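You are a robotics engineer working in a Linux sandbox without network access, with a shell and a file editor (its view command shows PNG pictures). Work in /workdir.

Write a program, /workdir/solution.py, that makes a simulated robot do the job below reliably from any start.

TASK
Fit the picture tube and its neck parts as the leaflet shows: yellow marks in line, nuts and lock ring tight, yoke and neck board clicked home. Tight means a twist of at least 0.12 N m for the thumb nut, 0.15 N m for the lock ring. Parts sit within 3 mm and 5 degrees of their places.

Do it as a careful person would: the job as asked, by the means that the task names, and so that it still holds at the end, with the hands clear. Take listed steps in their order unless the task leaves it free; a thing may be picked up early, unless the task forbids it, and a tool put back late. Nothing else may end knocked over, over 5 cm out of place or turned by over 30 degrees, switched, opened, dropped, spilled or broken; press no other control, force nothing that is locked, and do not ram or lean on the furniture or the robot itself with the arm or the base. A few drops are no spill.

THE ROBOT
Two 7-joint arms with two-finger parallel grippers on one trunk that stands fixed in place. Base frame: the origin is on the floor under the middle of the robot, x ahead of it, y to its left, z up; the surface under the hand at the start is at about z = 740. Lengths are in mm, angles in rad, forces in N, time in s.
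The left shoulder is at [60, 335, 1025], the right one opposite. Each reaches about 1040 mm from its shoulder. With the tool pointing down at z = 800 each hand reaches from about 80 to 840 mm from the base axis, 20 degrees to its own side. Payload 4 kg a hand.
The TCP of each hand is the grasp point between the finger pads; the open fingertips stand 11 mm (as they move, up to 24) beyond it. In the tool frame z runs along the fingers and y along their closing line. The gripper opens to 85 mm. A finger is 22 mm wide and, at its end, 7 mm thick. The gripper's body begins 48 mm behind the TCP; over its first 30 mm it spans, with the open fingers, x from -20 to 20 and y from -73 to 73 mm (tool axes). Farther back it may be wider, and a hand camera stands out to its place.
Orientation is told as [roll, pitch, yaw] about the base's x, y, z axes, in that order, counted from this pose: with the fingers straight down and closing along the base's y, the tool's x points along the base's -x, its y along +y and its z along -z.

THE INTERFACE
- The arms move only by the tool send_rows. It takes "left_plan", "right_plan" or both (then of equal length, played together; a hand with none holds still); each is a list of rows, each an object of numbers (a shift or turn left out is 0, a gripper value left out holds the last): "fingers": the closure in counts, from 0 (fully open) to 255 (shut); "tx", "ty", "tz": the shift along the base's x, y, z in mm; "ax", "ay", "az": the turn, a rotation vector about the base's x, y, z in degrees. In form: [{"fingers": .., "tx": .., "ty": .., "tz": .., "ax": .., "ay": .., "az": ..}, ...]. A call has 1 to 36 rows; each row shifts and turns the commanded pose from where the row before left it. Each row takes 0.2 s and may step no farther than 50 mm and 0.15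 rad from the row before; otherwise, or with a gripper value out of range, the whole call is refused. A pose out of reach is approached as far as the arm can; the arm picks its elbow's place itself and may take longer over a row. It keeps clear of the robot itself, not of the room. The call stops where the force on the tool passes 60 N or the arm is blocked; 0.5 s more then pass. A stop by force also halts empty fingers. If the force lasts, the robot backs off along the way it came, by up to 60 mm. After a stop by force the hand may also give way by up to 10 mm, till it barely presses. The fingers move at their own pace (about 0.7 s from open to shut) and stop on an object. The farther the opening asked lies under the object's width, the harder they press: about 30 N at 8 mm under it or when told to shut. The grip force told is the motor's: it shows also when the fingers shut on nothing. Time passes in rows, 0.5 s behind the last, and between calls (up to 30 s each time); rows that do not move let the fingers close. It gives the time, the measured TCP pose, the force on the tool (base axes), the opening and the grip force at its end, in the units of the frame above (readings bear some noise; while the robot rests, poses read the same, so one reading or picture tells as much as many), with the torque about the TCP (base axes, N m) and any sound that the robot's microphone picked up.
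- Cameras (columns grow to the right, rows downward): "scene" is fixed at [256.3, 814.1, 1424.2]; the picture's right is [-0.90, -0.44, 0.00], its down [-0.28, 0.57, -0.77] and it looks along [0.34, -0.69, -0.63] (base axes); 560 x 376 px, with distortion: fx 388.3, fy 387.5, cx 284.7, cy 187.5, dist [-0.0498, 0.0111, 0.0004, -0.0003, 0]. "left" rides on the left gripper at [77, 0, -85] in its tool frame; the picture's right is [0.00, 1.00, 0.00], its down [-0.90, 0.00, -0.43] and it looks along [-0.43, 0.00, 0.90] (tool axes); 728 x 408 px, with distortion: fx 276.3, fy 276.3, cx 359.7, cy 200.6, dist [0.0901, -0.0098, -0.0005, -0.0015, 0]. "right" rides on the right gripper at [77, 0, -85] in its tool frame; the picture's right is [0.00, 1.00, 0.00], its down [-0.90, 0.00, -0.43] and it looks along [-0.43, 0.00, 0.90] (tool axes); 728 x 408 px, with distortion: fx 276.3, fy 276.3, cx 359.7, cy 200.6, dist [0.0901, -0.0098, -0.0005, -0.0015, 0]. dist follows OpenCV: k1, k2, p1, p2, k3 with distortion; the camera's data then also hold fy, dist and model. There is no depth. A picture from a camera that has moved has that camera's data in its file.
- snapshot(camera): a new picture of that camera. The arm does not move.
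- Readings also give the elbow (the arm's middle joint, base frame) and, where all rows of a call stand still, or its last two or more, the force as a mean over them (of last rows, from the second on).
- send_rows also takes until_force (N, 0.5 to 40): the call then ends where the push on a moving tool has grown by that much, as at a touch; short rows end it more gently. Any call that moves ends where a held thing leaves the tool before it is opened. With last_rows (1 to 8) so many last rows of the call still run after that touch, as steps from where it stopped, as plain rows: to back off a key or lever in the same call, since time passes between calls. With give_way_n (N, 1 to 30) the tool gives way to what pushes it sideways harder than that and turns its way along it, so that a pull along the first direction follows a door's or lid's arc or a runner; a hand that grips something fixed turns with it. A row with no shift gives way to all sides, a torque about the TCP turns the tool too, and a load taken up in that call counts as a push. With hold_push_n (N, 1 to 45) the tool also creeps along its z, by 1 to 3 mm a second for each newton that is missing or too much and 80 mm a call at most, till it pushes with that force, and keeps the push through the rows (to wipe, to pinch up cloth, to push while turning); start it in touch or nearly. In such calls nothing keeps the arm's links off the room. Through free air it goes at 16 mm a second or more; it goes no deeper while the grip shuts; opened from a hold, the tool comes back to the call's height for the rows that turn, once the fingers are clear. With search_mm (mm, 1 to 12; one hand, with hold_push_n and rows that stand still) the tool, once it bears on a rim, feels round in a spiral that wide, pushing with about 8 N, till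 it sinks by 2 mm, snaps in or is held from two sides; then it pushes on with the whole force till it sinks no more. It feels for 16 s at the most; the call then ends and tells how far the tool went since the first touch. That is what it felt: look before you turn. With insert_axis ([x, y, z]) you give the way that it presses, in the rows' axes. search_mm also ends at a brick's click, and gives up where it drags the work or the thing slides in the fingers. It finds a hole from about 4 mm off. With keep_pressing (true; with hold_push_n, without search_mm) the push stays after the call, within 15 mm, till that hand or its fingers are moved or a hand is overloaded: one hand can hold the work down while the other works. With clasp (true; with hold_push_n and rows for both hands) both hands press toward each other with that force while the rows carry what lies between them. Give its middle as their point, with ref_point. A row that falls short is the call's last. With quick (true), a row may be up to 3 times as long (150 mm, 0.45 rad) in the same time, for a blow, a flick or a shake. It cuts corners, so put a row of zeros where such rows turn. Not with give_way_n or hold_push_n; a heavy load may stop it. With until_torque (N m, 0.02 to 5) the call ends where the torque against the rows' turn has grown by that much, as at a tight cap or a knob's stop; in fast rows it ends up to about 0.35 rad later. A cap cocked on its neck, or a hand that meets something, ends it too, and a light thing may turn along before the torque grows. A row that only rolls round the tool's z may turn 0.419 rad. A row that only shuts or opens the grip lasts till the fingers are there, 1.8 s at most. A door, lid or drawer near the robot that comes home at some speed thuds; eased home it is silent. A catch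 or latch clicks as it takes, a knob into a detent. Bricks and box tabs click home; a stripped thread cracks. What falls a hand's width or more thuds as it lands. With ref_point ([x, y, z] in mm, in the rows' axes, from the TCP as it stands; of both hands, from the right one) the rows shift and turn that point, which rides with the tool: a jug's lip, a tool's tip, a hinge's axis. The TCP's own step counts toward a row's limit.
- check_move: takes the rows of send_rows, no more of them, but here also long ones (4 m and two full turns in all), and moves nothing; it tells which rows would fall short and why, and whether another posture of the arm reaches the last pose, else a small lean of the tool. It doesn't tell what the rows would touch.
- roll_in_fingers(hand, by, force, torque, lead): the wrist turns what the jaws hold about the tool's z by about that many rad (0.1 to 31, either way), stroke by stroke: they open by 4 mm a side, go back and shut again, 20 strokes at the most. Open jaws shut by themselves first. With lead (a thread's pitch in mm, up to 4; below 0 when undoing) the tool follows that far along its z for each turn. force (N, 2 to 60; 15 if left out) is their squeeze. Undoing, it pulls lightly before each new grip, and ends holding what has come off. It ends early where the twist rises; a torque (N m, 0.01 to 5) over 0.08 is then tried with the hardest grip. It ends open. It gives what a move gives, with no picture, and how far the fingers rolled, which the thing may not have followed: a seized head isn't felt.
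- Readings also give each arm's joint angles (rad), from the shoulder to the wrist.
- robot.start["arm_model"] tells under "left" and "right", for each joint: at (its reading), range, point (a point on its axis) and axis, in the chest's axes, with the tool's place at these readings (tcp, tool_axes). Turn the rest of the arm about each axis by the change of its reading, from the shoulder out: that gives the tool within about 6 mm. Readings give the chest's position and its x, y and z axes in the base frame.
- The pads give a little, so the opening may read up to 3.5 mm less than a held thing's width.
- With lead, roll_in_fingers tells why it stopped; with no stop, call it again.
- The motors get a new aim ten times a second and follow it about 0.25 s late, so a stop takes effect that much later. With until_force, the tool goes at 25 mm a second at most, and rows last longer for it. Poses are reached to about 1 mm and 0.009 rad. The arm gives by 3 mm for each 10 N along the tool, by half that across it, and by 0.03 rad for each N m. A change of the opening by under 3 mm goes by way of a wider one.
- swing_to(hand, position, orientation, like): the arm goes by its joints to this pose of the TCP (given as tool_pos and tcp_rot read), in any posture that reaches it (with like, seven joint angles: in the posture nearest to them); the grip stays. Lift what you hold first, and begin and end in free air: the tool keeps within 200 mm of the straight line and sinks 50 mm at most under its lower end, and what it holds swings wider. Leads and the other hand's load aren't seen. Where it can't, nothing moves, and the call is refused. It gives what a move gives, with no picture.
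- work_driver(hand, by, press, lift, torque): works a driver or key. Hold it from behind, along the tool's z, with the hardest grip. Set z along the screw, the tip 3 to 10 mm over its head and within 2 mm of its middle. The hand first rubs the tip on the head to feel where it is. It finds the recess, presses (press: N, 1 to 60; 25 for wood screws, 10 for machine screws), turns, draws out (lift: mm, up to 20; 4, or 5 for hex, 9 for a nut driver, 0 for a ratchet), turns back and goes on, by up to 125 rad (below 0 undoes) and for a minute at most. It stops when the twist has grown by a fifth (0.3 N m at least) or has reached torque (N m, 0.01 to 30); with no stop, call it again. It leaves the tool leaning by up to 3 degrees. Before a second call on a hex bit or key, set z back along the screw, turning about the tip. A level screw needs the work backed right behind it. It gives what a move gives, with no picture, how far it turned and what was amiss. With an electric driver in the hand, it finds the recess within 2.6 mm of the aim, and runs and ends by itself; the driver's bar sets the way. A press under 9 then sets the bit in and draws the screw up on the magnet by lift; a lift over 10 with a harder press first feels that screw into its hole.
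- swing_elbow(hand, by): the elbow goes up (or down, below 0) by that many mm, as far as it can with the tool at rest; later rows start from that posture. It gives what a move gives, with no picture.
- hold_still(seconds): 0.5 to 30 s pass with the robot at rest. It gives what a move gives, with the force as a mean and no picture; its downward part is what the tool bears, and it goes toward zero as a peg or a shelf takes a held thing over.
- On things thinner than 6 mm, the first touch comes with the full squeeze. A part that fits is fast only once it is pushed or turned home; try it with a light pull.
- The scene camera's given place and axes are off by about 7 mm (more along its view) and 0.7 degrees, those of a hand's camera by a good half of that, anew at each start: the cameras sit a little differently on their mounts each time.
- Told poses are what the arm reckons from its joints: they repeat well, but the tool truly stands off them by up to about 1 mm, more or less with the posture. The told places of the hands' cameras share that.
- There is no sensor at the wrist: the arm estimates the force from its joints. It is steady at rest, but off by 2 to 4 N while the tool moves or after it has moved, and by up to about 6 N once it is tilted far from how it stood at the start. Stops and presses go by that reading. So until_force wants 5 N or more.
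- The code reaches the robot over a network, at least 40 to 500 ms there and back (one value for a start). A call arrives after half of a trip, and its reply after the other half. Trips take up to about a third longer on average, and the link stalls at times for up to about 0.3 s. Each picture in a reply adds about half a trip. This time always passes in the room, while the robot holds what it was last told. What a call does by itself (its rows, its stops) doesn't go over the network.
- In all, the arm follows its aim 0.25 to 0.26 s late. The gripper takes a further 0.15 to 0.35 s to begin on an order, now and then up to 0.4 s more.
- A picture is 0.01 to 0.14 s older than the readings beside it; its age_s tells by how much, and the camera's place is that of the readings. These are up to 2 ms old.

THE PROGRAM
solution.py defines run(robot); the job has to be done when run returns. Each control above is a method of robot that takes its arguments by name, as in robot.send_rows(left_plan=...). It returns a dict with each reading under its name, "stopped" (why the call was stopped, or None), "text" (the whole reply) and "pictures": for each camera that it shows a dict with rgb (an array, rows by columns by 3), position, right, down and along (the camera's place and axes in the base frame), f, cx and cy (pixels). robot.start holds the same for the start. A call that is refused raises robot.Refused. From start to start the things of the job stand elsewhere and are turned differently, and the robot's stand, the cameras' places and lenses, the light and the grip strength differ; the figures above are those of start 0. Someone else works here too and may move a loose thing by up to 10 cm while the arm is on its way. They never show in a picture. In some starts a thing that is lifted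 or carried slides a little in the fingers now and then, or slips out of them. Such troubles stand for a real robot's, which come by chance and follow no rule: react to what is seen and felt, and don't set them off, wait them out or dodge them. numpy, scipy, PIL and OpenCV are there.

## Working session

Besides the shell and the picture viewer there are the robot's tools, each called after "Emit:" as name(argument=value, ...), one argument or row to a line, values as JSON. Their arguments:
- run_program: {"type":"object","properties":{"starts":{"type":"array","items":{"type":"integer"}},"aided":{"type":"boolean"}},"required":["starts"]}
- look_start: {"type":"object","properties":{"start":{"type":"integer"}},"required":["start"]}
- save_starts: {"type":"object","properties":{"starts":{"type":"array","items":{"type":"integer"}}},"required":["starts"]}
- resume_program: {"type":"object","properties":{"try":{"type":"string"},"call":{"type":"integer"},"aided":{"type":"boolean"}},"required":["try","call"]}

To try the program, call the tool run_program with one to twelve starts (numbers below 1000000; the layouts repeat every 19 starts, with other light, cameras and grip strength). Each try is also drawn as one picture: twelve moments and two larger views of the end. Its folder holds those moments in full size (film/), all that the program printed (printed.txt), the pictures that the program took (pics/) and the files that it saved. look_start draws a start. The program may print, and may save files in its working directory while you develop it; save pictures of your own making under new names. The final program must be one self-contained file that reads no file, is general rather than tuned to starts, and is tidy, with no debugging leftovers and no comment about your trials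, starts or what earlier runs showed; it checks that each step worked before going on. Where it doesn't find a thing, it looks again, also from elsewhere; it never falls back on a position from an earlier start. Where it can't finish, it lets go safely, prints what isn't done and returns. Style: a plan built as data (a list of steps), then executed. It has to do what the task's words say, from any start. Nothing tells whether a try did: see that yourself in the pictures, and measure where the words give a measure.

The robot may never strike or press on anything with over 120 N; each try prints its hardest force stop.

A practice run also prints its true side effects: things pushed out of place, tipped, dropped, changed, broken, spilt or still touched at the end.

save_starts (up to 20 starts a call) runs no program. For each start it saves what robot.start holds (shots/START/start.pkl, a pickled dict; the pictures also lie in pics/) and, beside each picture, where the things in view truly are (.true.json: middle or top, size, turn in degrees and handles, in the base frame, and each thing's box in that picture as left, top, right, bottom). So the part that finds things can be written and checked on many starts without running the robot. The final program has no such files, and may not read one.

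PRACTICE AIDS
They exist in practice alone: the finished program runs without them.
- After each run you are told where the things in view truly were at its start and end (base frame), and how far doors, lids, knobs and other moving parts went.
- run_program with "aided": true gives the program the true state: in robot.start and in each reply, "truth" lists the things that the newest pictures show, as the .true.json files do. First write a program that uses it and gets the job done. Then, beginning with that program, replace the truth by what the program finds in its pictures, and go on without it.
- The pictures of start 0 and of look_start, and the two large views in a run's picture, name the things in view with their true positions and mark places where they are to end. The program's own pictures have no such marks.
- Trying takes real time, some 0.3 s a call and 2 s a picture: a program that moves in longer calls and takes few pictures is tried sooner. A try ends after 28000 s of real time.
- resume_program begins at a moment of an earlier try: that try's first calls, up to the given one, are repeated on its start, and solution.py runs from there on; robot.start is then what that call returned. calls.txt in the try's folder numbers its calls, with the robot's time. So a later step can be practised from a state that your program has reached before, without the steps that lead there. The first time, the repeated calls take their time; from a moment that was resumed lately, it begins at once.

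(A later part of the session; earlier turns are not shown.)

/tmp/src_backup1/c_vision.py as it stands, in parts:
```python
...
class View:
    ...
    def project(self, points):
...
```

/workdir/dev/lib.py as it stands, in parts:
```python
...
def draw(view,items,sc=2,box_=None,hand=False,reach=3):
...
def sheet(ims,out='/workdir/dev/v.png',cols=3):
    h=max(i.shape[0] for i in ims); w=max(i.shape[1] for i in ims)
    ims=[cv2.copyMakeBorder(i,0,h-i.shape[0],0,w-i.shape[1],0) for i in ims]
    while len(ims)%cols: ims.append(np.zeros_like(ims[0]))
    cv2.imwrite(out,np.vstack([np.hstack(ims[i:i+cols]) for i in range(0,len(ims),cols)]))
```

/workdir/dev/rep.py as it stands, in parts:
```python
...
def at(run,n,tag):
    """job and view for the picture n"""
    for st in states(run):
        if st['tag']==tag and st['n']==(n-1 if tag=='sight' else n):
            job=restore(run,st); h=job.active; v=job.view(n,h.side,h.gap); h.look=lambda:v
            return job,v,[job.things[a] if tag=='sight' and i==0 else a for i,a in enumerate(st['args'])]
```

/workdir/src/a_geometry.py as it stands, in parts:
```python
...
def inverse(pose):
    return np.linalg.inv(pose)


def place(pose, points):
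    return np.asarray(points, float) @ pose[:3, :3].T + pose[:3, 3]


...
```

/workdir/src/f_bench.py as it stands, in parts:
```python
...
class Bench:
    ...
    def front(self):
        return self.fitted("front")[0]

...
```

Emit:
run_program(
  starts=[4,7],
  aided=true,
)

```text
start 4: the program ran to its end; ended at 2297 s after 802 calls; force stops 0; side effects: none; picture: runs/024_start4/film.png
truly, at the start (base frame, mm): television front middle [520.0, 30.0, 760.0], turned -89.0 degrees; picture tube middle [572.0, 307.0, 846.0], turned -78.0 degrees; purple magnet ring middle [387.0, -216.0, 758.0], turned 83.0 degrees; purple magnet ring middle [451.0, -312.0, 758.0], turned -97.0 degrees; white magnet ring middle [326.0, -220.0, 758.0], turned 95.0 degrees; white magnet ring middle [392.0, -315.0, 758.0], turned -85.0 degrees; green magnet ring middle [333.0, -319.0, 758.0], turned -73.0 degrees; green magnet ring middle [445.0, -213.0, 758.0], turned 107.0 degrees; thumb nut middle [321.0, 295.0, 749.0], turned 8.0 degrees; thumb nut middle [367.0, 124.0, 749.0], turned -51.0 degrees; thumb nut middle [392.0, 30.0, 749.0], turned 24.0 degrees; thumb nut middle [420.0, 210.0, 757.0], turned -32.0 degrees; deflection yoke middle [546.0, -216.0, 785.0], turned -14.0 degrees; lock ring middle [652.0, -46.0, 746.0], turned 42.0 degrees; neck board middle [581.0, -337.0, 762.0], turned 28.0 degrees; ring board middle [459.0, -262.0, 749.0], turned -87.0 degrees
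truly, at the end (base frame, mm): television front middle [520.0, 29.0, 760.0], turned -89.0 degrees; picture tube middle [520.0, 54.0, 839.0], turned -89.0 degrees; purple magnet ring middle [378.0, -753.0, 742.0], turned 32.0 degrees; purple magnet ring middle [522.0, 50.0, 864.0], turned -69.0 degrees; thumb nut middle [583.0, 136.0, 782.0], turned -6.0 degrees; thumb nut middle [585.0, -24.0, 782.0], turned -51.0 degrees; thumb nut middle [457.0, -27.0, 782.0], turned 99.0 degrees; thumb nut middle [455.0, 133.0, 782.0], turned 9.0 degrees; deflection yoke middle [520.0, 54.0, 863.0], turned -89.0 degrees; lock ring middle [520.0, 54.0, 895.0], turned 62.0 degrees; pilot bulb middle [550.0, 510.0, 765.0], turned -90.0 degrees; control knob middle [595.0, 510.0, 756.0], turned -40.0 degrees; control knob middle [597.0, 555.0, 756.0], turned -125.0 degrees; red loom middle [570.0, -536.0, 743.0]; smoothing capacitor middle [647.0, 585.0, 778.0], turned -90.0 degrees; red plug middle [547.0, -618.0, 745.0], turned -85.0 degrees
nut 1: injected
nut 2: injected at row 3
nut 3: injected at row 3
yoke: the right hand can't get to its place
purple ring 1: injected
purple ring 1: the fingers didn't close on the purple ring
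purple ring 1: the purple ring slipped from the fingers
purple ring 1: the fingers met something beside the purple ring
purple ring 1: the fingers met something beside the purple ring
purple ring 2: the purple ring isn't where it was
purple ring 2: no purple ring was found
purple ring 2: no purple ring was found
purple ring 2: no purple ring was found
purple ring 2: no purple ring was found
purple ring 2: no purple ring was found
white ring 1: injected
green ring 1: injected at row 3
lock ring: injected
neck board: injected
Done.
calls 802 time 2297.2 cpu 521

start 7: the program ran to its end; ended at 1045 s after 466 calls; force stops 0; side effects: none; picture: runs/024_start7/film.png
truly, at the start (base frame, mm): television front middle [495.0, 4.0, 760.0], turned 100.0 degrees; picture tube middle [596.0, 375.0, 843.0], turned 84.0 degrees; purple magnet ring middle [441.0, -206.0, 758.0], turned 80.0 degrees; purple magnet ring middle [499.0, -304.0, 758.0], turned -100.0 degrees; white magnet ring middle [380.0, -206.0, 758.0], turned 92.0 degrees; white magnet ring middle [440.0, -304.0, 758.0], turned -88.0 degrees; green magnet ring middle [381.0, -304.0, 758.0], turned -76.0 degrees; green magnet ring middle [499.0, -206.0, 758.0], turned 104.0 degrees; thumb nut middle [364.0, -1.0, 749.0], turned -41.0 degrees; thumb nut middle [665.0, 198.0, 757.0], turned 32.0 degrees; thumb nut middle [446.0, 443.0, 749.0], turned -179.0 degrees; thumb nut middle [487.0, 258.0, 757.0], turned 0.0 degrees; deflection yoke middle [685.0, -157.0, 781.0], turned -171.0 degrees; lock ring middle [563.0, -378.0, 746.0], turned 9.0 degrees; neck board middle [428.0, -413.0, 754.0], turned 80.0 degrees; tube board middle [527.0, 278.0, 747.0], turned -90.0 degrees
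truly, at the end (base frame, mm): television front middle [495.0, 4.0, 760.0], turned 100.0 degrees; picture tube middle [501.0, -20.0, 839.0], turned 100.0 degrees; purple magnet ring middle [496.0, -20.0, 868.0], turned 179.0 degrees; white magnet ring middle [499.0, -24.0, 872.0], turned -117.0 degrees; green magnet ring middle [506.0, -20.0, 880.0], turned 0.0 degrees; thumb nut middle [576.0, -89.0, 782.0], turned 12.0 degrees; thumb nut middle [549.0, 69.0, 782.0], turned 91.0 degrees; thumb nut middle [567.0, 6.0, 753.0], turned 116.0 degrees; deflection yoke middle [501.0, -20.0, 863.0], turned 100.0 degrees; lock ring middle [501.0, -20.0, 895.0], turned 42.0 degrees; neck board middle [501.0, -20.0, 936.0], turned 100.0 degrees; pilot bulb middle [600.0, 510.0, 765.0], turned -90.0 degrees; control knob middle [645.0, 510.0, 756.0], turned -40.0 degrees; red loom middle [620.0, -536.0, 743.0]; control knob middle [647.0, 555.0, 756.0], turned -125.0 degrees; red plug middle [597.0, -618.0, 745.0], turned -85.0 degrees
nut 1: injected
nut 2: injected at row 11
nut 2: no hand can get at the nut
nut 2: no hand can get at the nut
nut 3: injected at row 2
nut 4: no hand can get at the nut
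nut 4: no hand can get at the nut
nut 4: no hand can get at the nut
nut 4: no hand can get at the nut
nut 4: no hand can get at the nut
nut 4: no hand can get at the nut
yoke: injected
purple ring 1: injected
purple ring 2: injected at row 8
white ring 1: injected
white ring 1: the white ring slipped from the fingers
green ring 1: injected at row 3
green ring 2: the green ring slipped from the fingers
lock ring: injected
neck board: injected
Done.
calls 466 time 1044.6 cpu 240
```

```bash
cd /workdir; sed -n '/STEP yoke/,/STEP white ring 1/p' runs/024_start4/log.txt | grep -v '^   #' | cut -c1-175 | grep -v "check_" | head -70
```

```text
STEP yoke fit_part #192 t392
   choose right direct=True lean 0 heading 168>66 strain 0.00 0.10 cpu0.3
   sight @195 yoke [ 546.1 -216.7  781.8] y-15.6 t0.0 | err [ 0.1 -0.7 -3.2] dy-2 truetilt 0 foot 748.0 moved [2.6 1.9] 0.68(c0.81 e0.69) 0.66(c0.80 e0.67) 0.67(c0.80 e0.67) c
   choose right direct=True lean 0 heading 166>66 strain 0.00 0.10 cpu0.3
   sight @197 yoke [ 545.3 -217.4  783.4] y-14.4 t0.0 | err [-0.7 -1.4 -1.6] dy-0 truetilt 0 foot 748.0 moved [1.9 1.2] 0.79(c0.84 e0.88) 0.79(c0.84 e0.88) 0.69(c0.78 e0.75) 0
   grasp
   choose right direct=True lean 0 heading 167>66 strain 0.00 0.11 cpu0.0
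   put
STEP purple ring 1 fit_part #217 t459
   choose right direct=True lean 0 heading 289>116 strain 0.50 0.00 cpu0.3
   sight @219 purple ring [ 385.8 -218.   757.2] y83.1 t0.0 | err [-1.2 -2.  -0.8] dy0 truetilt 0 foot 756.0 moved [0.7 0.3] 0.89(c0.96 e0.86) 0.89(c0.96 e0.85) cpu0.5
   choose right direct=True lean 0 heading 289>116 strain 0.51 0.00 cpu0.3
   sight @221 purple ring [ 385.9 -217.5  757.6] y83.5 t0.0 | err [-1.1 -1.5 -0.4] dy1 truetilt 0 foot 756.0 moved [0.7 0.4] 0.89(c0.98 e0.82) 0.87(c0.97 e0.79) cpu0.4
   grasp
DROP placed purple ring 1
   seek
   choose right direct=False lean 0 heading 121>109 strain 0.00 0.11 cpu1.5
   sight @232 purple ring [500.2 -56.2 745.4] y-70.3 t0.0 | err [-0.8 -1.2 -1.6] dy-0 truetilt 3 foot 744.0 moved [2.3 5.9] 0.76(c0.85 e0.80) 0.95(c0.98 e0.94) 0.75(c0.83 e0.8
   choose right direct=True lean 0 heading 92>86 strain 0.00 0.00 cpu0.1
   sight @234 purple ring [500.  -56.2 745.9] y-70.3 t0.0 | err [-1.  -1.2 -1.1] dy-0 truetilt 3 foot 744.0 moved [0.5 0. ] 0.73(c0.85 e0.72) 0.89(c0.97 e0.83) 0.73(c0.86 e0.7
   grasp
   grasp SETBACK the fingers didn't close on the purple ring @242  (np.float64(0.7942122186495176), 311)
   choose None cpu3.8
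   sight @244 purple ring [500.1 -53.9 750.7] y-93.6 t25.5 | err [-4.9 -0.9  3.7] dy-24 truetilt 3 foot 744.0 moved [ 5.8 34.4] 0.33(c0.55 e0.21) 0.72(c0.88 e0.64) 0.61(c0.81 
   choose right direct=False lean 0 heading 77>78 strain 0.00 0.17 cpu0.7
   sight @246 purple ring [503.7 -53.5 746.5] y-70.7 t0.0 | err [-1.3 -0.5 -0.5] dy-1 truetilt 3 foot 744.0 moved [ 5.3 34.1] 0.73(c0.85 e0.71) 0.92(c0.97 e0.90) 0.72(c0.85 e0
   choose right direct=False lean 0 heading 123>109 strain 0.00 0.11 cpu1.5
   sight @248 purple ring [503.9 -53.8 746.8] y-70.2 t0.0 | err [-1.1 -0.8 -0.2] dy-0 truetilt 3 foot 744.0 moved [0.4 0.5] 0.68(c0.83 e0.62) 0.82(c0.97 e0.70) 0.74(c0.90 e0.6
   grasp
   grasp SETBACK the purple ring slipped from the fingers @253  (np.float64(0.6945454545454546), 275)
   seek
   choose right direct=False lean 0 heading 87>93 strain 0.00 0.14 cpu1.4
   sight @259 purple ring [511.1 -41.7 747. ] y-89.6 t0.0 | err [-0.9 -0.7  0. ] dy0 truetilt 2 foot 744.0 moved [0.6 6. ] 0.76(c0.83 e0.82) 0.77(c0.84 e0.83) 0.79(c0.86 e0.84
   choose right direct=False lean 0 heading 58>68 strain 0.30 0.14 cpu1.5
   sight @261 purple ring [511.1 -41.6 746.6] y-90.5 t0.0 | err [-0.9 -0.6 -0.4] dy-0 truetilt 2 foot 744.0 moved [0.5 0.8] 0.91(c0.96 e0.89) 0.83(c0.90 e0.84) 0.77(c0.87 e0.7
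   grasp
   grasp SETBACK the fingers met something beside the purple ring @265  (np.float64(0.834375), 320)
   choose right direct=False lean 0 heading 56>63 strain 0.36 0.20 cpu1.3
   sight @267 purple ring [511.  -41.4 746.3] y-90.5 t0.0 | err [-1.  -0.4 -0.7] dy-1 truetilt 2 foot 744.0 moved [0.3 0. ] 0.71(c0.82 e0.72) 0.79(c0.88 e0.78) 0.83(c0.91 e0.8
   choose right direct=False lean 0 heading 55>63 strain 0.36 0.20 cpu1.5
   sight @269 purple ring [510.9 -41.5 746.6] y-90.0 t0.0 | err [-1.1 -0.5 -0.4] dy0 truetilt 2 foot 744.0 moved [0.3 0.5] 0.72(c0.83 e0.74) 0.80(c0.87 e0.84) 0.79(c0.87 e0.82
   grasp
   grasp SETBACK the fingers met something beside the purple ring @273  (np.float64(0.856687898089172), 314)
   choose right direct=True lean 0 heading 124>116 strain 0.27 0.00 cpu0.3
   sight @275 purple ring [ 449.7 -312.4  758.2] y-97.1 t0.0 | err [-1.3 -0.4  0.2] dy-0 truetilt 0 foot 756.0 moved [0.6 0.1] 0.93(c0.94 e0.98) 0.93(c0.94 e0.98) cpu0.5
   choose right direct=True lean 0 heading 124>116 strain 0.27 0.00 cpu0.3
   sight @277 purple ring [ 449.7 -312.1  757. ] y-96.9 t0.0 | err [-1.3 -0.1 -1. ] dy0 truetilt 0 foot 756.0 moved [1.3 0.2] 0.89(c0.96 e0.85) 0.86(c0.95 e0.81) cpu0.4
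   grasp
   put
STEP purple ring 2 fit_part #293 t625
   choose right direct=False lean 0 heading 102>109 strain 0.00 0.11 cpu1.3
   sight @295 purple ring [510.9 -41.7 746.9] y-89.8 t0.0 | err [-1.1 -0.7 -0.1] dy0 truetilt 2 foot 744.0 moved [0.4 0.2] 0.73(c0.83 e0.76) 0.83(c0.89 e0.86) 0.75(c0.85 e0.77
   choose right direct=False lean 0 heading 102>109 strain 0.00 0.11 cpu1.0
   sight @297 purple ring [511.  -41.8 746.4] y-90.0 t0.0 | err [-1.  -0.8 -0.6] dy0 truetilt 2 foot 744.0 moved [0.6 0.2] 0.72(c0.83 e0.74) 0.79(c0.89 e0.78) 0.71(c0.84 e0.68
   grasp
   set_down
   choose right direct=True lean 0 heading 79>146 strain 0.17 0.00 cpu0.1
   sight @308 purple ring [250.8 119.  765.5] y-18.6 t68.0 | err [-75.2  22.  -61.5] dy30 truetilt 0 foot 825.0 moved [92.4 77.8] 0.50(c0.80 e0.27) 0.47(c0.70 e0.34) 0.61(c0.8
   choose left direct=True lean 15 heading 277>213 strain 0.83 0.00 cpu0.1
   sight NOTSEEN @311 purple ring [250.8 119.  765.5] y-18.6 t68.0 | err [-272.2   69.   -98.5] dy50 truetilt 0 foot 862.0 moved [0. 0.]  cpu0.0
   seek
   seek SETBACK no purple ring was found @372 0.00(c0.00 e0.00) 0.00(c0.00 e0.00) 0.00(c0.00 e0.00) 0.00(c0.00 e0.00) (np.float64(0.0), 0)
   seek
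   seek SETBACK no purple ring was found @434 0.00(c0.00 e0.00) 0.00(c0.00 e0.00) 0.00(c0.00 e0.00) 0.00(c0.00 e0.00) (np.float64(0.0), 0)
   seek
   seek SETBACK no purple ring was found @496 0.00(c0.00 e0.00) 0.00(c0.00 e0.00) 0.00(c0.00 e0.00) 0.00(c0.00 e0.00) (np.float64(0.0), 0)
   seek
   seek SETBACK no purple ring was found @558 0.00(c0.00 e0.00) 0.00(c0.00 e0.00) 0.00(c0.00 e0.00) 0.00(c0.00 e0.00) (np.float64(0.0), 0)
   seek
   seek SETBACK no purple ring was found @620 0.00(c0.00 e0.00) 0.00(c0.00 e0.00) 0.00(c0.00 e0.00) 0.00(c0.00 e0.00) (np.float64(0.0), 0)
```

```bash
cd /workdir; sed -n '/STEP nut 2/,/STEP nut 3/p;/STEP white ring 1/,/STEP white ring 2/p;/STEP green ring 2/,$p' runs/024_start7/log.txt | grep -v '^   #' | cut -c1-175 | grep -v "check_work" | head -90
```

```text
STEP nut 2 fit_part #80 t172
   choose left direct=True lean 0 heading 205>199 strain 0.07 0.20 cpu0.2
   sight @82 nut [486.6 257.1 758.4] y-0.0 t0.0 | err [-0.4 -0.9  1.4] dy-0 truetilt 0 foot 748.0 moved [0.5 0. ] 0.95(c0.95 e1.00) 0.94(c0.95 e0.99) 0.78(c0.91 e0.71) cpu0.6
   choose left direct=True lean 0 heading 160>154 strain 0.07 0.20 cpu0.2
   sight @84 nut [486.  257.8 757. ] y-0.0 t0.0 | err [-1.  -0.2  0. ] dy-0 truetilt 0 foot 748.0 moved [1.7 0. ] 0.98(c0.98 e0.99) 0.97(c0.98 e0.99) 0.78(c0.94 e0.66) 0.48(c0
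   grasp
   put
DROP natural nut 11
   put SETBACK injected at row 11 @90  (np.float64(0.987012987012987), 154)
   seek
   choose None cpu6.2
   sight @96 nut [564.7   5.9 753.2] y-167.4 t172.3 | err [-2.3 -0.1  0.2] dy0 truetilt 180 foot 744.0 moved [  0.8 167.5] 0.50(c0.66 e0.51) 0.87(c0.90 e0.94) 0.77(c0.86 e0.80
   choose None cpu5.8
   choose None cpu5.9
   sight @98 nut [565.9   6.  753.4] y110.3 t180.0 | err [-1.1  0.   0.4] dy-0 truetilt 180 foot 744.0 moved [  0.3 167.5] 0.80(c0.90 e0.78) 0.64(c0.88 e0.47) 0.61(c0.80 e0.53
   choose None cpu6.3
   choose left direct=True lean 0 heading 148>154 strain 0.00 0.20 cpu0.1
   sight @100 nut [663.5 197.5 755.5] y-0.0 t0.0 | err [-1.5 -0.5 -1.5] dy-0 truetilt 0 foot 748.0 moved [2. 0.] 0.94(c0.95 e0.98) 0.94(c0.95 e0.99) 0.81(c0.93 e0.74) 0.52(c0.
   choose left direct=True lean 0 heading 133>139 strain 0.00 0.20 cpu0.1
   sight @102 nut [663.6 197.7 755.6] y-0.0 t0.0 | err [-1.4 -0.3 -1.4] dy-0 truetilt 0 foot 748.0 moved [0.3 0. ] 0.95(c0.98 e0.95) 0.96(c0.98 e0.95) 0.80(c0.95 e0.68) 0.57(c
   grasp
   put
   check_held @108 nut [574.  -89.1 808.9] y-20.3 t1.4 | err [-1.  -0.1 -1.1] dy-0 truetilt 1 foot 801.0 change [-0.8 -0.6  0.6] [-1.5  0.1  0. ] 0.94(c0.97 e0.95) cpu0.1
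   check_held @111 nut [575.6 -89.2 795.5] y-20.6 t0.5 | err [-0.4 -0.2 -0.5] dy-0 truetilt 2 foot 787.0 change [ 0.2 -0.1  0.3] [-0.1  0.2 -0. ] 0.96(c0.98 e0.95) cpu0.1
   check_seated @116 nut [575.2 -89.  781.8] y-20.5 t0.1 | err [-0.8  0.  -0.2] dy-0 truetilt 0 foot 773.0 0.96(c0.97 e0.98) off [0.3 0.7] turned -0.0 cpu0.2
STEP nut 3 fit_part #116 t258
STEP white ring 1 fit_part #259 t627
   choose right direct=True lean 0 heading 296>69 strain 0.55 0.02 cpu0.3
   sight @261 white ring [ 380.4 -204.8  760. ] y92.0 t0.0 | err [0.4 0.2 2. ] dy-0 truetilt 0 foot 756.0 moved [1.4 0.3] 0.96(c0.97 e0.99) 0.97(c0.97 e0.99) cpu0.5
   choose right direct=True lean 0 heading 296>69 strain 0.54 0.02 cpu0.3
   sight @263 white ring [ 380.5 -205.5  757.9] y92.3 t0.0 | err [ 0.5 -0.5 -0.1] dy0 truetilt 0 foot 756.0 moved [2.2 0.4] 0.98(c0.99 e0.99) 0.98(c0.99 e0.99) cpu0.4
   grasp
DROP placed white ring 1
   seek
   choose right direct=True lean 0 heading 83>69 strain 0.00 0.02 cpu0.4
   sight @276 white ring [500.2 -25.2 896.5] y-117.4 t23.3 | err [ 1.2 -0.2  0.5] dy3 truetilt 25 foot 880.0 moved [3.  6.5] 0.88(c0.90 e0.96) cpu1.1
   choose right direct=True lean 0 heading 87>69 strain 0.00 0.02 cpu0.4
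   sight @278 white ring [499.6 -25.2 895. ] y-117.5 t25.0 | err [ 0.6 -0.2 -1. ] dy2 truetilt 25 foot 880.0 moved [1.7 2.2] 0.79(c0.83 e0.90) cpu2.0
   grasp
   put
   put SETBACK the white ring slipped from the fingers @283  (np.float64(0.9047619047619048), 189)
   seek
   choose right direct=True lean 0 heading 84>69 strain 0.00 0.02 cpu0.4
   sight @289 white ring [499.8 -24.  872.3] y-110.0 t6.3 | err [0.8 0.  0.3] dy-1 truetilt 0 foot 870.0 moved [0.2 1.5] 0.91(c0.98 e0.85) cpu1.0
   choose right direct=True lean 0 heading 83>69 strain 0.00 0.02 cpu0.4
   sight @291 white ring [499.4 -23.8 871. ] y-112.9 t7.8 | err [ 0.4  0.2 -1. ] dy-4 truetilt 0 foot 870.0 moved [1.  5.2] 0.96(c0.97 e0.98) cpu1.9
   grasp
   put
   check_held @298 white ring [499.1 -24.5 944.5] y-121.2 t0.8 | err [ 0.1 -0.5 -2.5] dy-3 truetilt 8 foot 940.0 change [ 0.3 -0.4 -0.8] [-0.5  0.1 -0.4] 0.55(c0.74 e0.48) 0.4
   check_held @301 white ring [499.  -23.4 906.9] y-121.3 t0.5 | err [-0.   0.6 -2.1] dy-3 truetilt 7 foot 903.0 change [-0.1  0.8 -0.1] [ 0.4  0.1 -0.5] 0.58(c0.76 e0.55) 0.4
   check_seated @306 white ring [499.3 -24.3 872.3] y-120.6 t0.2 | err [0.3 0.7 0.3] dy-3 truetilt 0 foot 870.0 0.94(c0.98 e0.92) 0.70(c0.83 e0.69) 0.80(c0.88 e0.81) off [ 0.8
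STEP white ring 2 fit_part #306 t728
STEP green ring 2 fit_part #359 t822
   choose right direct=True lean 0 heading 85>189 strain 0.64 0.00 cpu0.2
   sight @361 green ring [ 381.5 -304.4  759.3] y-76.0 t0.0 | err [ 0.5 -0.4  1.3] dy-0 truetilt 0 foot 756.0 moved [0.7 1.2] 0.93(c0.95 e0.94) 0.91(c0.95 e0.92) cpu0.4
   choose right direct=True lean 0 heading 84>189 strain 0.64 0.00 cpu0.2
   sight @363 green ring [ 381.8 -304.4  757.8] y-76.0 t0.0 | err [ 0.8 -0.4 -0.2] dy0 truetilt 0 foot 756.0 moved [1.5 0. ] 0.90(c0.98 e0.84) 0.90(c0.98 e0.85) cpu0.3
   grasp
   put
   put SETBACK the green ring slipped from the fingers @370  (np.float64(0.8319088319088319), 351)
   seek
   choose right direct=True lean 0 heading 52>189 strain 0.73 0.00 cpu0.2
   sight @376 green ring [ 363.4 -252.3  751.1] y-97.9 t0.0 | err [ 0.4 -0.3  1.1] dy-1 truetilt 180 foot 748.0 moved [0.8 0.1] 0.76(c0.85 e0.79) 0.77(c0.85 e0.82) 0.77(c0.85 
   choose right direct=True lean 0 heading 52>189 strain 0.73 0.00 cpu0.1
   sight @378 green ring [ 363.6 -252.1  749.5] y-97.1 t0.0 | err [ 0.6 -0.1 -0.5] dy-0 truetilt 180 foot 748.0 moved [1.7 0.9] 0.75(c0.86 e0.74) 0.76(c0.87 e0.74) 0.76(c0.87 
   grasp
   put
   check_held @384 green ring [503.4 -16.  943.9] y59.7 t0.7 | err [ 0.4  0.  -1.1] dy1 truetilt 180 foot 943.0 change [ 0.3 -0.7 -0.1] [-0.3  0.6  0.4] 0.98(c0.99 e0.98) 0.82
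   check_held @387 green ring [503.1 -16.  908.7] y59.4 t0.2 | err [ 0.1 -0.  -1.3] dy0 truetilt 179 foot 907.0 change [-0.1  0.5  0.1] [-0.   0.3 -0.2] 0.86(c0.92 e0.87) 0.72
   check_seated @394 green ring [503.5 -16.7 884.4] y59.5 t0.1 | err [-0.5  0.3  0.4] dy-1 truetilt 180 foot 882.0 0.92(c0.96 e0.92) 0.70(c0.84 e0.66) 0.69(c0.85 e0.62) off [ 
STEP lock ring fit_part #394 t887
   choose right direct=True lean 0 heading 96>94 strain 0.00 0.00 cpu0.2
   sight @396 lock ring [ 563.4 -377.9  745.9] y-0.0 t0.0 | err [ 0.4  0.1 -0.1] dy-0 truetilt 0 foot 740.0 moved [0.4 0. ] 0.92(c0.95 e0.93) 0.92(c0.95 e0.93) cpu0.3
   choose right direct=True lean 0 heading 246>244 strain 0.00 0.00 cpu0.2
   sight @398 lock ring [ 563.4 -378.1  745.9] y-0.0 t0.0 | err [ 0.4 -0.1 -0.1] dy-0 truetilt 0 foot 740.0 moved [0.2 0. ] 0.90(c0.95 e0.90) 0.90(c0.95 e0.91) cpu0.2
   grasp
DROP placed lock ring
   seek
   choose right direct=True lean 0 heading 281>274 strain 0.00 0.00 cpu0.3
   sight @414 lock ring [491.2  82.6 754.1] y-36.6 t15.9 | err [ 0.2 -0.4 -0.9] dy-0 truetilt 15 foot 743.0 moved [ 3.1 44.1] 0.75(c0.84 e0.79) 0.75(c0.85 e0.77) 0.36(c0.57 e0
   choose right direct=True lean 8 heading 269>269 strain 0.00 0.00 cpu0.8
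   sight @416 lock ring [491.2  82.6 754.5] y-38.3 t15.6 | err [ 0.2 -0.4 -0.5] dy-0 truetilt 15 foot 743.0 moved [0.4 1.7] 0.75(c0.87 e0.72) 0.75(c0.88 e0.71) 0.64(c0.86 e0.4
   grasp
   put
   check_held @422 lock ring [501.9 -20.7 947.9] y-35.7 t0.7 | err [ 0.9 -0.7 -0.1] dy-0 truetilt 1 foot 942.0 change [ 0.2 -0.1 -0.4] [ 0.3 -0.5  0. ] 0.93(c0.97 e0.91) cpu0.
   check_held @425 lock ring [502.6 -19.7 911.4] y-35.3 t0.7 | err [ 0.6  0.3 -0.6] dy-0 truetilt 0 foot 906.0 change [0.  0.  0.6] [ 0.5  0.1 -0. ] 0.90(c0.96 e0.86) cpu0.1
   check_seated @432 lock ring [501.2 -20.  895.2] y-35.4 t0.1 | err [ 0.2 -0.   0.2] dy-0 truetilt 0 foot 889.0 0.83(c0.97 e0.71) off [0.7 0.9] turned -0.0 cpu0.3
STEP neck board fit_part #432 t973
   choose right direct=True lean 0 heading 184>154 strain 0.36 0.00 cpu0.1
   sight @434 neck board [ 428.4 -413.4  754.2] y80.4 t0.0 | err [ 0.4 -0.4  0.2] dy0 truetilt 0 foot 740.0 moved [0.6 0.1] 0.83(c0.90 e0.85) 0.83(c0.90 e0.85) cpu0.5
```

```bash
cd /workdir; grep -E '^   #(23[5-9]|24[0-2]|249|25[0-3]|26[2-5]|29[89]|30[0-7]) ' runs/024_start4/log.txt | cut -c1-300; cat > /tmp/t.py <<'EOF'
exec(open('/workdir/dev/rep.py').read())
ims=[]
for run,n,c in (('024_start7',363,(381,-304,758)),('024_start7',378,(363,-252,750)),('024_start7',96,(567,6,753)),('024_start4',234,(500,-56,746)),('024_start4',261,(511,-41,746)),('024_start4',297,(511,-41,746))):
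    job,v,a=at('/workdir/runs/'+run,n,'sight'); p=v.project(np.array(c,float)); b=[int(max(p[0]-100,0)),int(max(p[1]-80,0))]; b+=[b[0]+200,b[1]+160]
    ims.append(draw(v,[],sc=2,box_=b))
    print(place(inverse(job.front.pose),a[0].middle))
sheet(ims,cols=3)
EOF
python3 /tmp/t.py
```

```text
   #235 507.3 send_ r n1 [-0.3 -0.9  0.4  0.  -0.   0. ]  -> [499.  -52.7 779.6] [  0.1   0.1 124.7] F[-0.5  0.   0.9] T[0.08, 0.07, -0.07] g56.3/0 q[ 47  48  24  91 -24  47 -68]  
   #236 508.2 send_ r n1 [-0.5  0.7  0.3  0.  -0.   0. ]  -> [497.5 -51.5 780.5] [  0.    0.1 124.8] F[ 0.2 -0.5  0.7] T[0.08, 0.26, -0.04] g57.0/0 q[ 47  47  24  91 -24  47 -68]  
   #237 509.2 send_ r n1 [ 1.  -0.5 -0.6  0.   0.   0. ]  -> [499.1 -52.8 779.6] [  0.1   0.1 124.7] F[0.3 0.  1.3] T[-0.12, 0.12, 0.01] g57.0/0 q[ 47  47  24  91 -24  47 -68]  
   #238 510.5 send_ r n3 [ -0.6   0.8 -12.    0.   -0.   -0. ] {'until_force': 8} -> [497.9 -51.4 766.7] [  0.1   0.1 124.7] F[-0.1 -0.1  2.6] T[0.09, -0.04, 0.03] g57.0/0 q[ 46  49  23  91 -25  45 -68]  
   #239 511.4 send_ r n1 [ 0.6 -0.6  0.9  0.  -0.  -0. ]  -> [498.9 -52.8 768. ] [  0.1   0.1 124.7] F[-0.1 -0.2  0.5] T[0.07, -0.08, 0.03] g57.0/0 q[ 46  49  23  91 -25  45 -68]  
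   #240 513.0 send_ r n1 [0 0 0 0 0 0] f160  -> [499.8 -52.  771.2] [ -0.2   0.1 124.7] F[-0.2 -1.4  5.8] T[0.32, -0.03, 0.05] g31.7/1 q[ 46  48  23  91 -25  45 -68]  
   #241 514.9 send_ r n1 [0 0 0 0 0 0] f86  -> [499.7 -52.  771.4] [ -0.3   0.1 124.7] F[ 1.  -0.4  0.1] T[0.23, 0.1, 0.12] g57.0/0 q[ 46  48  23  92 -25  45 -68]  
   #242 515.9 send_ r n1 [-1.3 -0.   8.5 -0.   0.   0. ]  -> [497.2 -52.3 776.5] [ -0.3   0.  124.7] F[ 0.6 -0.1 -0.4] T[0.08, 0.16, -0.04] g57.0/0 q[ 47  47  24  92 -24  46 -68]  
   #249 539.6 send_ r n1 [ 1.4 -0.7 -1.  -0.  -0.  -0. ]  -> [496.9 -62.6 784.7] [ -0.1  -0.1 154.3] F[-0.2 -0.2  1.1] T[0.0, -0.08, -0.1] g20.8/0 q[ 41  45  17  92 -17  45 -43]  
   #250 541.0 send_ r n3 [ -0.5   0.  -14.1  -0.   -0.   -0. ] {'until_force': 8} -> [495.5 -62.5 770.1] [ -0.1  -0.1 154.3] F[-0.2 -0.5  2.1] T[0.15, 0.0, 0.14] g20.8/0 q[ 41  47  16  93 -18  43 -43]  
   #251 541.9 send_ r n1 [ 0.9 -0.1  0.5 -0.  -0.  -0. ]  -> [497.  -62.9 771.2] [ -0.1  -0.1 154.3] F[ 0.1 -0.7  1.2] T[0.13, 0.0, 0.09] g20.8/0 q[ 41  47  16  93 -18  43 -42]  
   #252 543.2 send_ r n1 [0 0 0 0 0 0] f255  -> [496.6 -62.8 772.3] [ -0.3  -0.1 154.3] F[-0.3 -1.7  3.7] T[0.25, 0.09, 0.04] g9.6/44 q[ 41  47  16  93 -18  43 -42]  
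   #253 544.6 send_ r n4 [ 0.  0. 25. -0.  0.  0.]  -> [496.6 -62.8 782.2] [ -0.1  -0.1 154.3] F[-0.6 -1.2  0.2] T[0.23, -0.08, 0.04] g0.0/35 q[ 41  46  17  93 -17  44 -43] STOP stopped in row 4 (right hand): the held thing left the tool; the commanded  
   #262 572.5 send_ r n1 [-0.3  0.1 -1.1 -0.1  0.1 -0.7]  -> [525.3 -37.3 784.7] [ 0.4  0.  89.7] F[-0.9  0.3  0.7] T[0.0, -0.1, -0.09] g20.5/0 q[ 50  52  33  84 -32  54 -98]  
   #263 574.1 send_ r n4 [  0.2  -0.  -15.3  -0.   -0.   -0. ] {'until_force': 8} -> [525.8 -36.3 771.9] [ 0.2 -0.1 89.8] F[0.1 0.5 6.9] T[0.08, 0.15, -0.02] g20.5/0 q[ 50  53  32  84 -33  53 -98]  
   #264 575.0 send_ r n1 [ 0.   0.   1.5 -0.  -0.   0. ]  -> [525.8 -36.3 771.9] [ 0.3 -0.2 89.8] F[-0.2  1.5  5.2] T[0.11, 0.1, -0.04] g20.5/0 q[ 50  53  32  84 -33  53 -98]  
   #265 575.9 send_ r n1 [-0.3 -1.1 12.8 -0.  -0.  -0. ]  -> [524.9 -38.2 783.6] [ 0.4 -0.1 89.8] F[0.7 0.5 1.1] T[-0.02, 0.1, 0.12] g20.5/0 q[ 50  52  33  84 -32  54 -98]  
   #298 639.5 send_ r n1 [-0.2  1.4 -0.2  0.   0.  -0. ]  -> [499.9 -46.9 783.6] [  0.    0.2 135.1] F[-0.2 -1.7  1.2] T[0.45, 0.11, 0.1] g20.8/0 q[ 46  47  23  90 -23  47 -60]  
   #299 640.4 send_ r n1 [ 0.9 -0.5  0.9  0.   0.  -0. ]  -> [501.  -48.1 784.8] [  0.    0.2 135.1] F[-0.6 -0.1  1.6] T[0.12, 0.04, -0.03] g20.8/0 q[ 46  47  23  90 -22  47 -59]  
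   #300 641.7 send_ r n3 [ -0.2   0.7 -14.6   0.    0.   -0. ] {'until_force': 8} -> [500.4 -47.5 770.3] [  0.1   0.2 135.1] F[ 1.  -0.5  1.1] T[0.1, 0.1, 0.0] g20.8/0 q[ 46  49  22  90 -23  46 -59]  
   #301 643.0 send_ r n1 [0 0 0 0 0 0] f255  -> [500.2 -47.4 770.1] [  0.    0.2 135.1] F[ 0.9 -0.1  1.6] T[0.0, 0.08, 0.01] g9.9/44 q[ 46  49  22  91 -23  45 -59]  
   #302 644.6 send_ r n4 [ 0.  0. 25.  0.  0. -0.]  -> [500.4 -46.9 794.9] [  0.    0.2 135.1] F[ 0.2 -0.6 -0.2] T[0.19, 0.11, -0.17] g9.9/44 q[ 47  46  23  90 -22  48 -60]  
   #303 647.9 send_ r n12 [-186.8   97.1   -4.2    0.    -0.    30. ]  -> [313.2  49.2 791.5] [  0.    0.4 165.3] F[ 0.  -0.7  1.6] T[0.12, 0.0, 0.03] g9.9/44 q[ 67  40  16 104 -16  38 -57]  
   #304 650.9 send_ r n10 [  0.    0.  -29.7   0.    0.   -0. ] {'until_force': 6} -> [313.5  49.1 764.8] [ -0.4   0.4 165.4] F[-0.2  0.3  2.5] T[-0.06, -0.01, -0.01] g9.9/44 q[ 66  42  14 105 -17  34 -56] STOP stopped in row 10 (right hand): the force on the tool changed by as much as 
   #305 652.2 send_ r n1 [0 0 0 0 0 0] f194  -> [312.9  49.3 764.9] [  0.1   0.5 165.4] F[-0.5 -1.1  0.5] T[0.26, 0.01, -0.09] g19.5/0 q[ 66  43  15 105 -17  35 -56]  
   #306 653.1 send_ r n1 [ 0.   0.  18.5  0.   0.   0. ]  -> [313.   49.5 783.5] [  0.1   0.6 165.4] F[-0.1  0.5  0.8] T[0.03, -0.02, -0.02] g19.5/0 q[ 67  41  16 104 -16  37 -57]  
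   #307 654.7 send_ r n4 [ 7.   9.6 60.8  0.2  0.5 10.7] f74  -> [320.1  59.2 844.5] [  0.   -0.1 176. ] F[-0.9 -0.3  0.4] T[0.05, 0.02, -0.05] g59.5/0 q[ 66  35  14  99 -11  47 -50]  
[-260.16  165.35   19.04]
[-205.85  174.58   10.94]
[ 14.53 -70.35  14.07]
[108.57 -20.72   5.21]
[94.26 -9.59  6.85]
[ 94.13 -11.45   6.4 ]
```

View /workdir/dev/v.png

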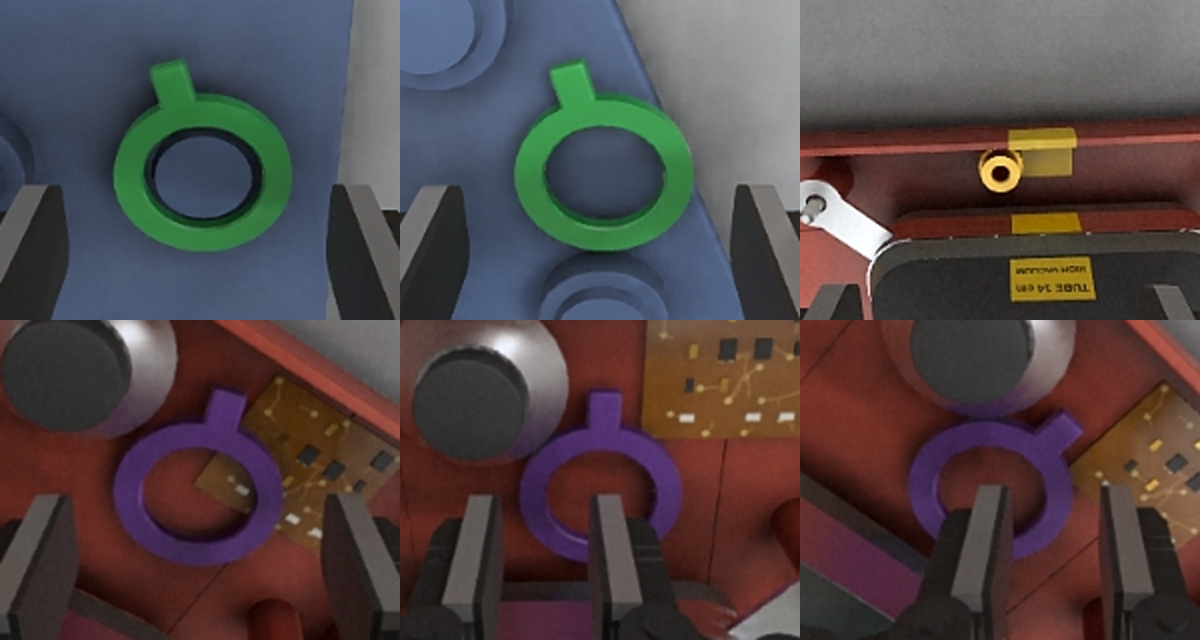

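```bash
cd /workdir; ls; wc -l src/*.py; ls runs | tail -8
```

```text
__pycache__
dev
exp
pics
runs
shots
solution.py
src
start0
  203 src/a_geometry.py
  111 src/b_models.py
  280 src/c_vision.py
  241 src/d_find.py
  173 src/e_hand.py
  364 src/f_bench.py
  454 src/g_job.py
 1826 total
022_start42
022_start43
022_start45
022_start46
023_start4
023_start7
024_start4
024_start7
```

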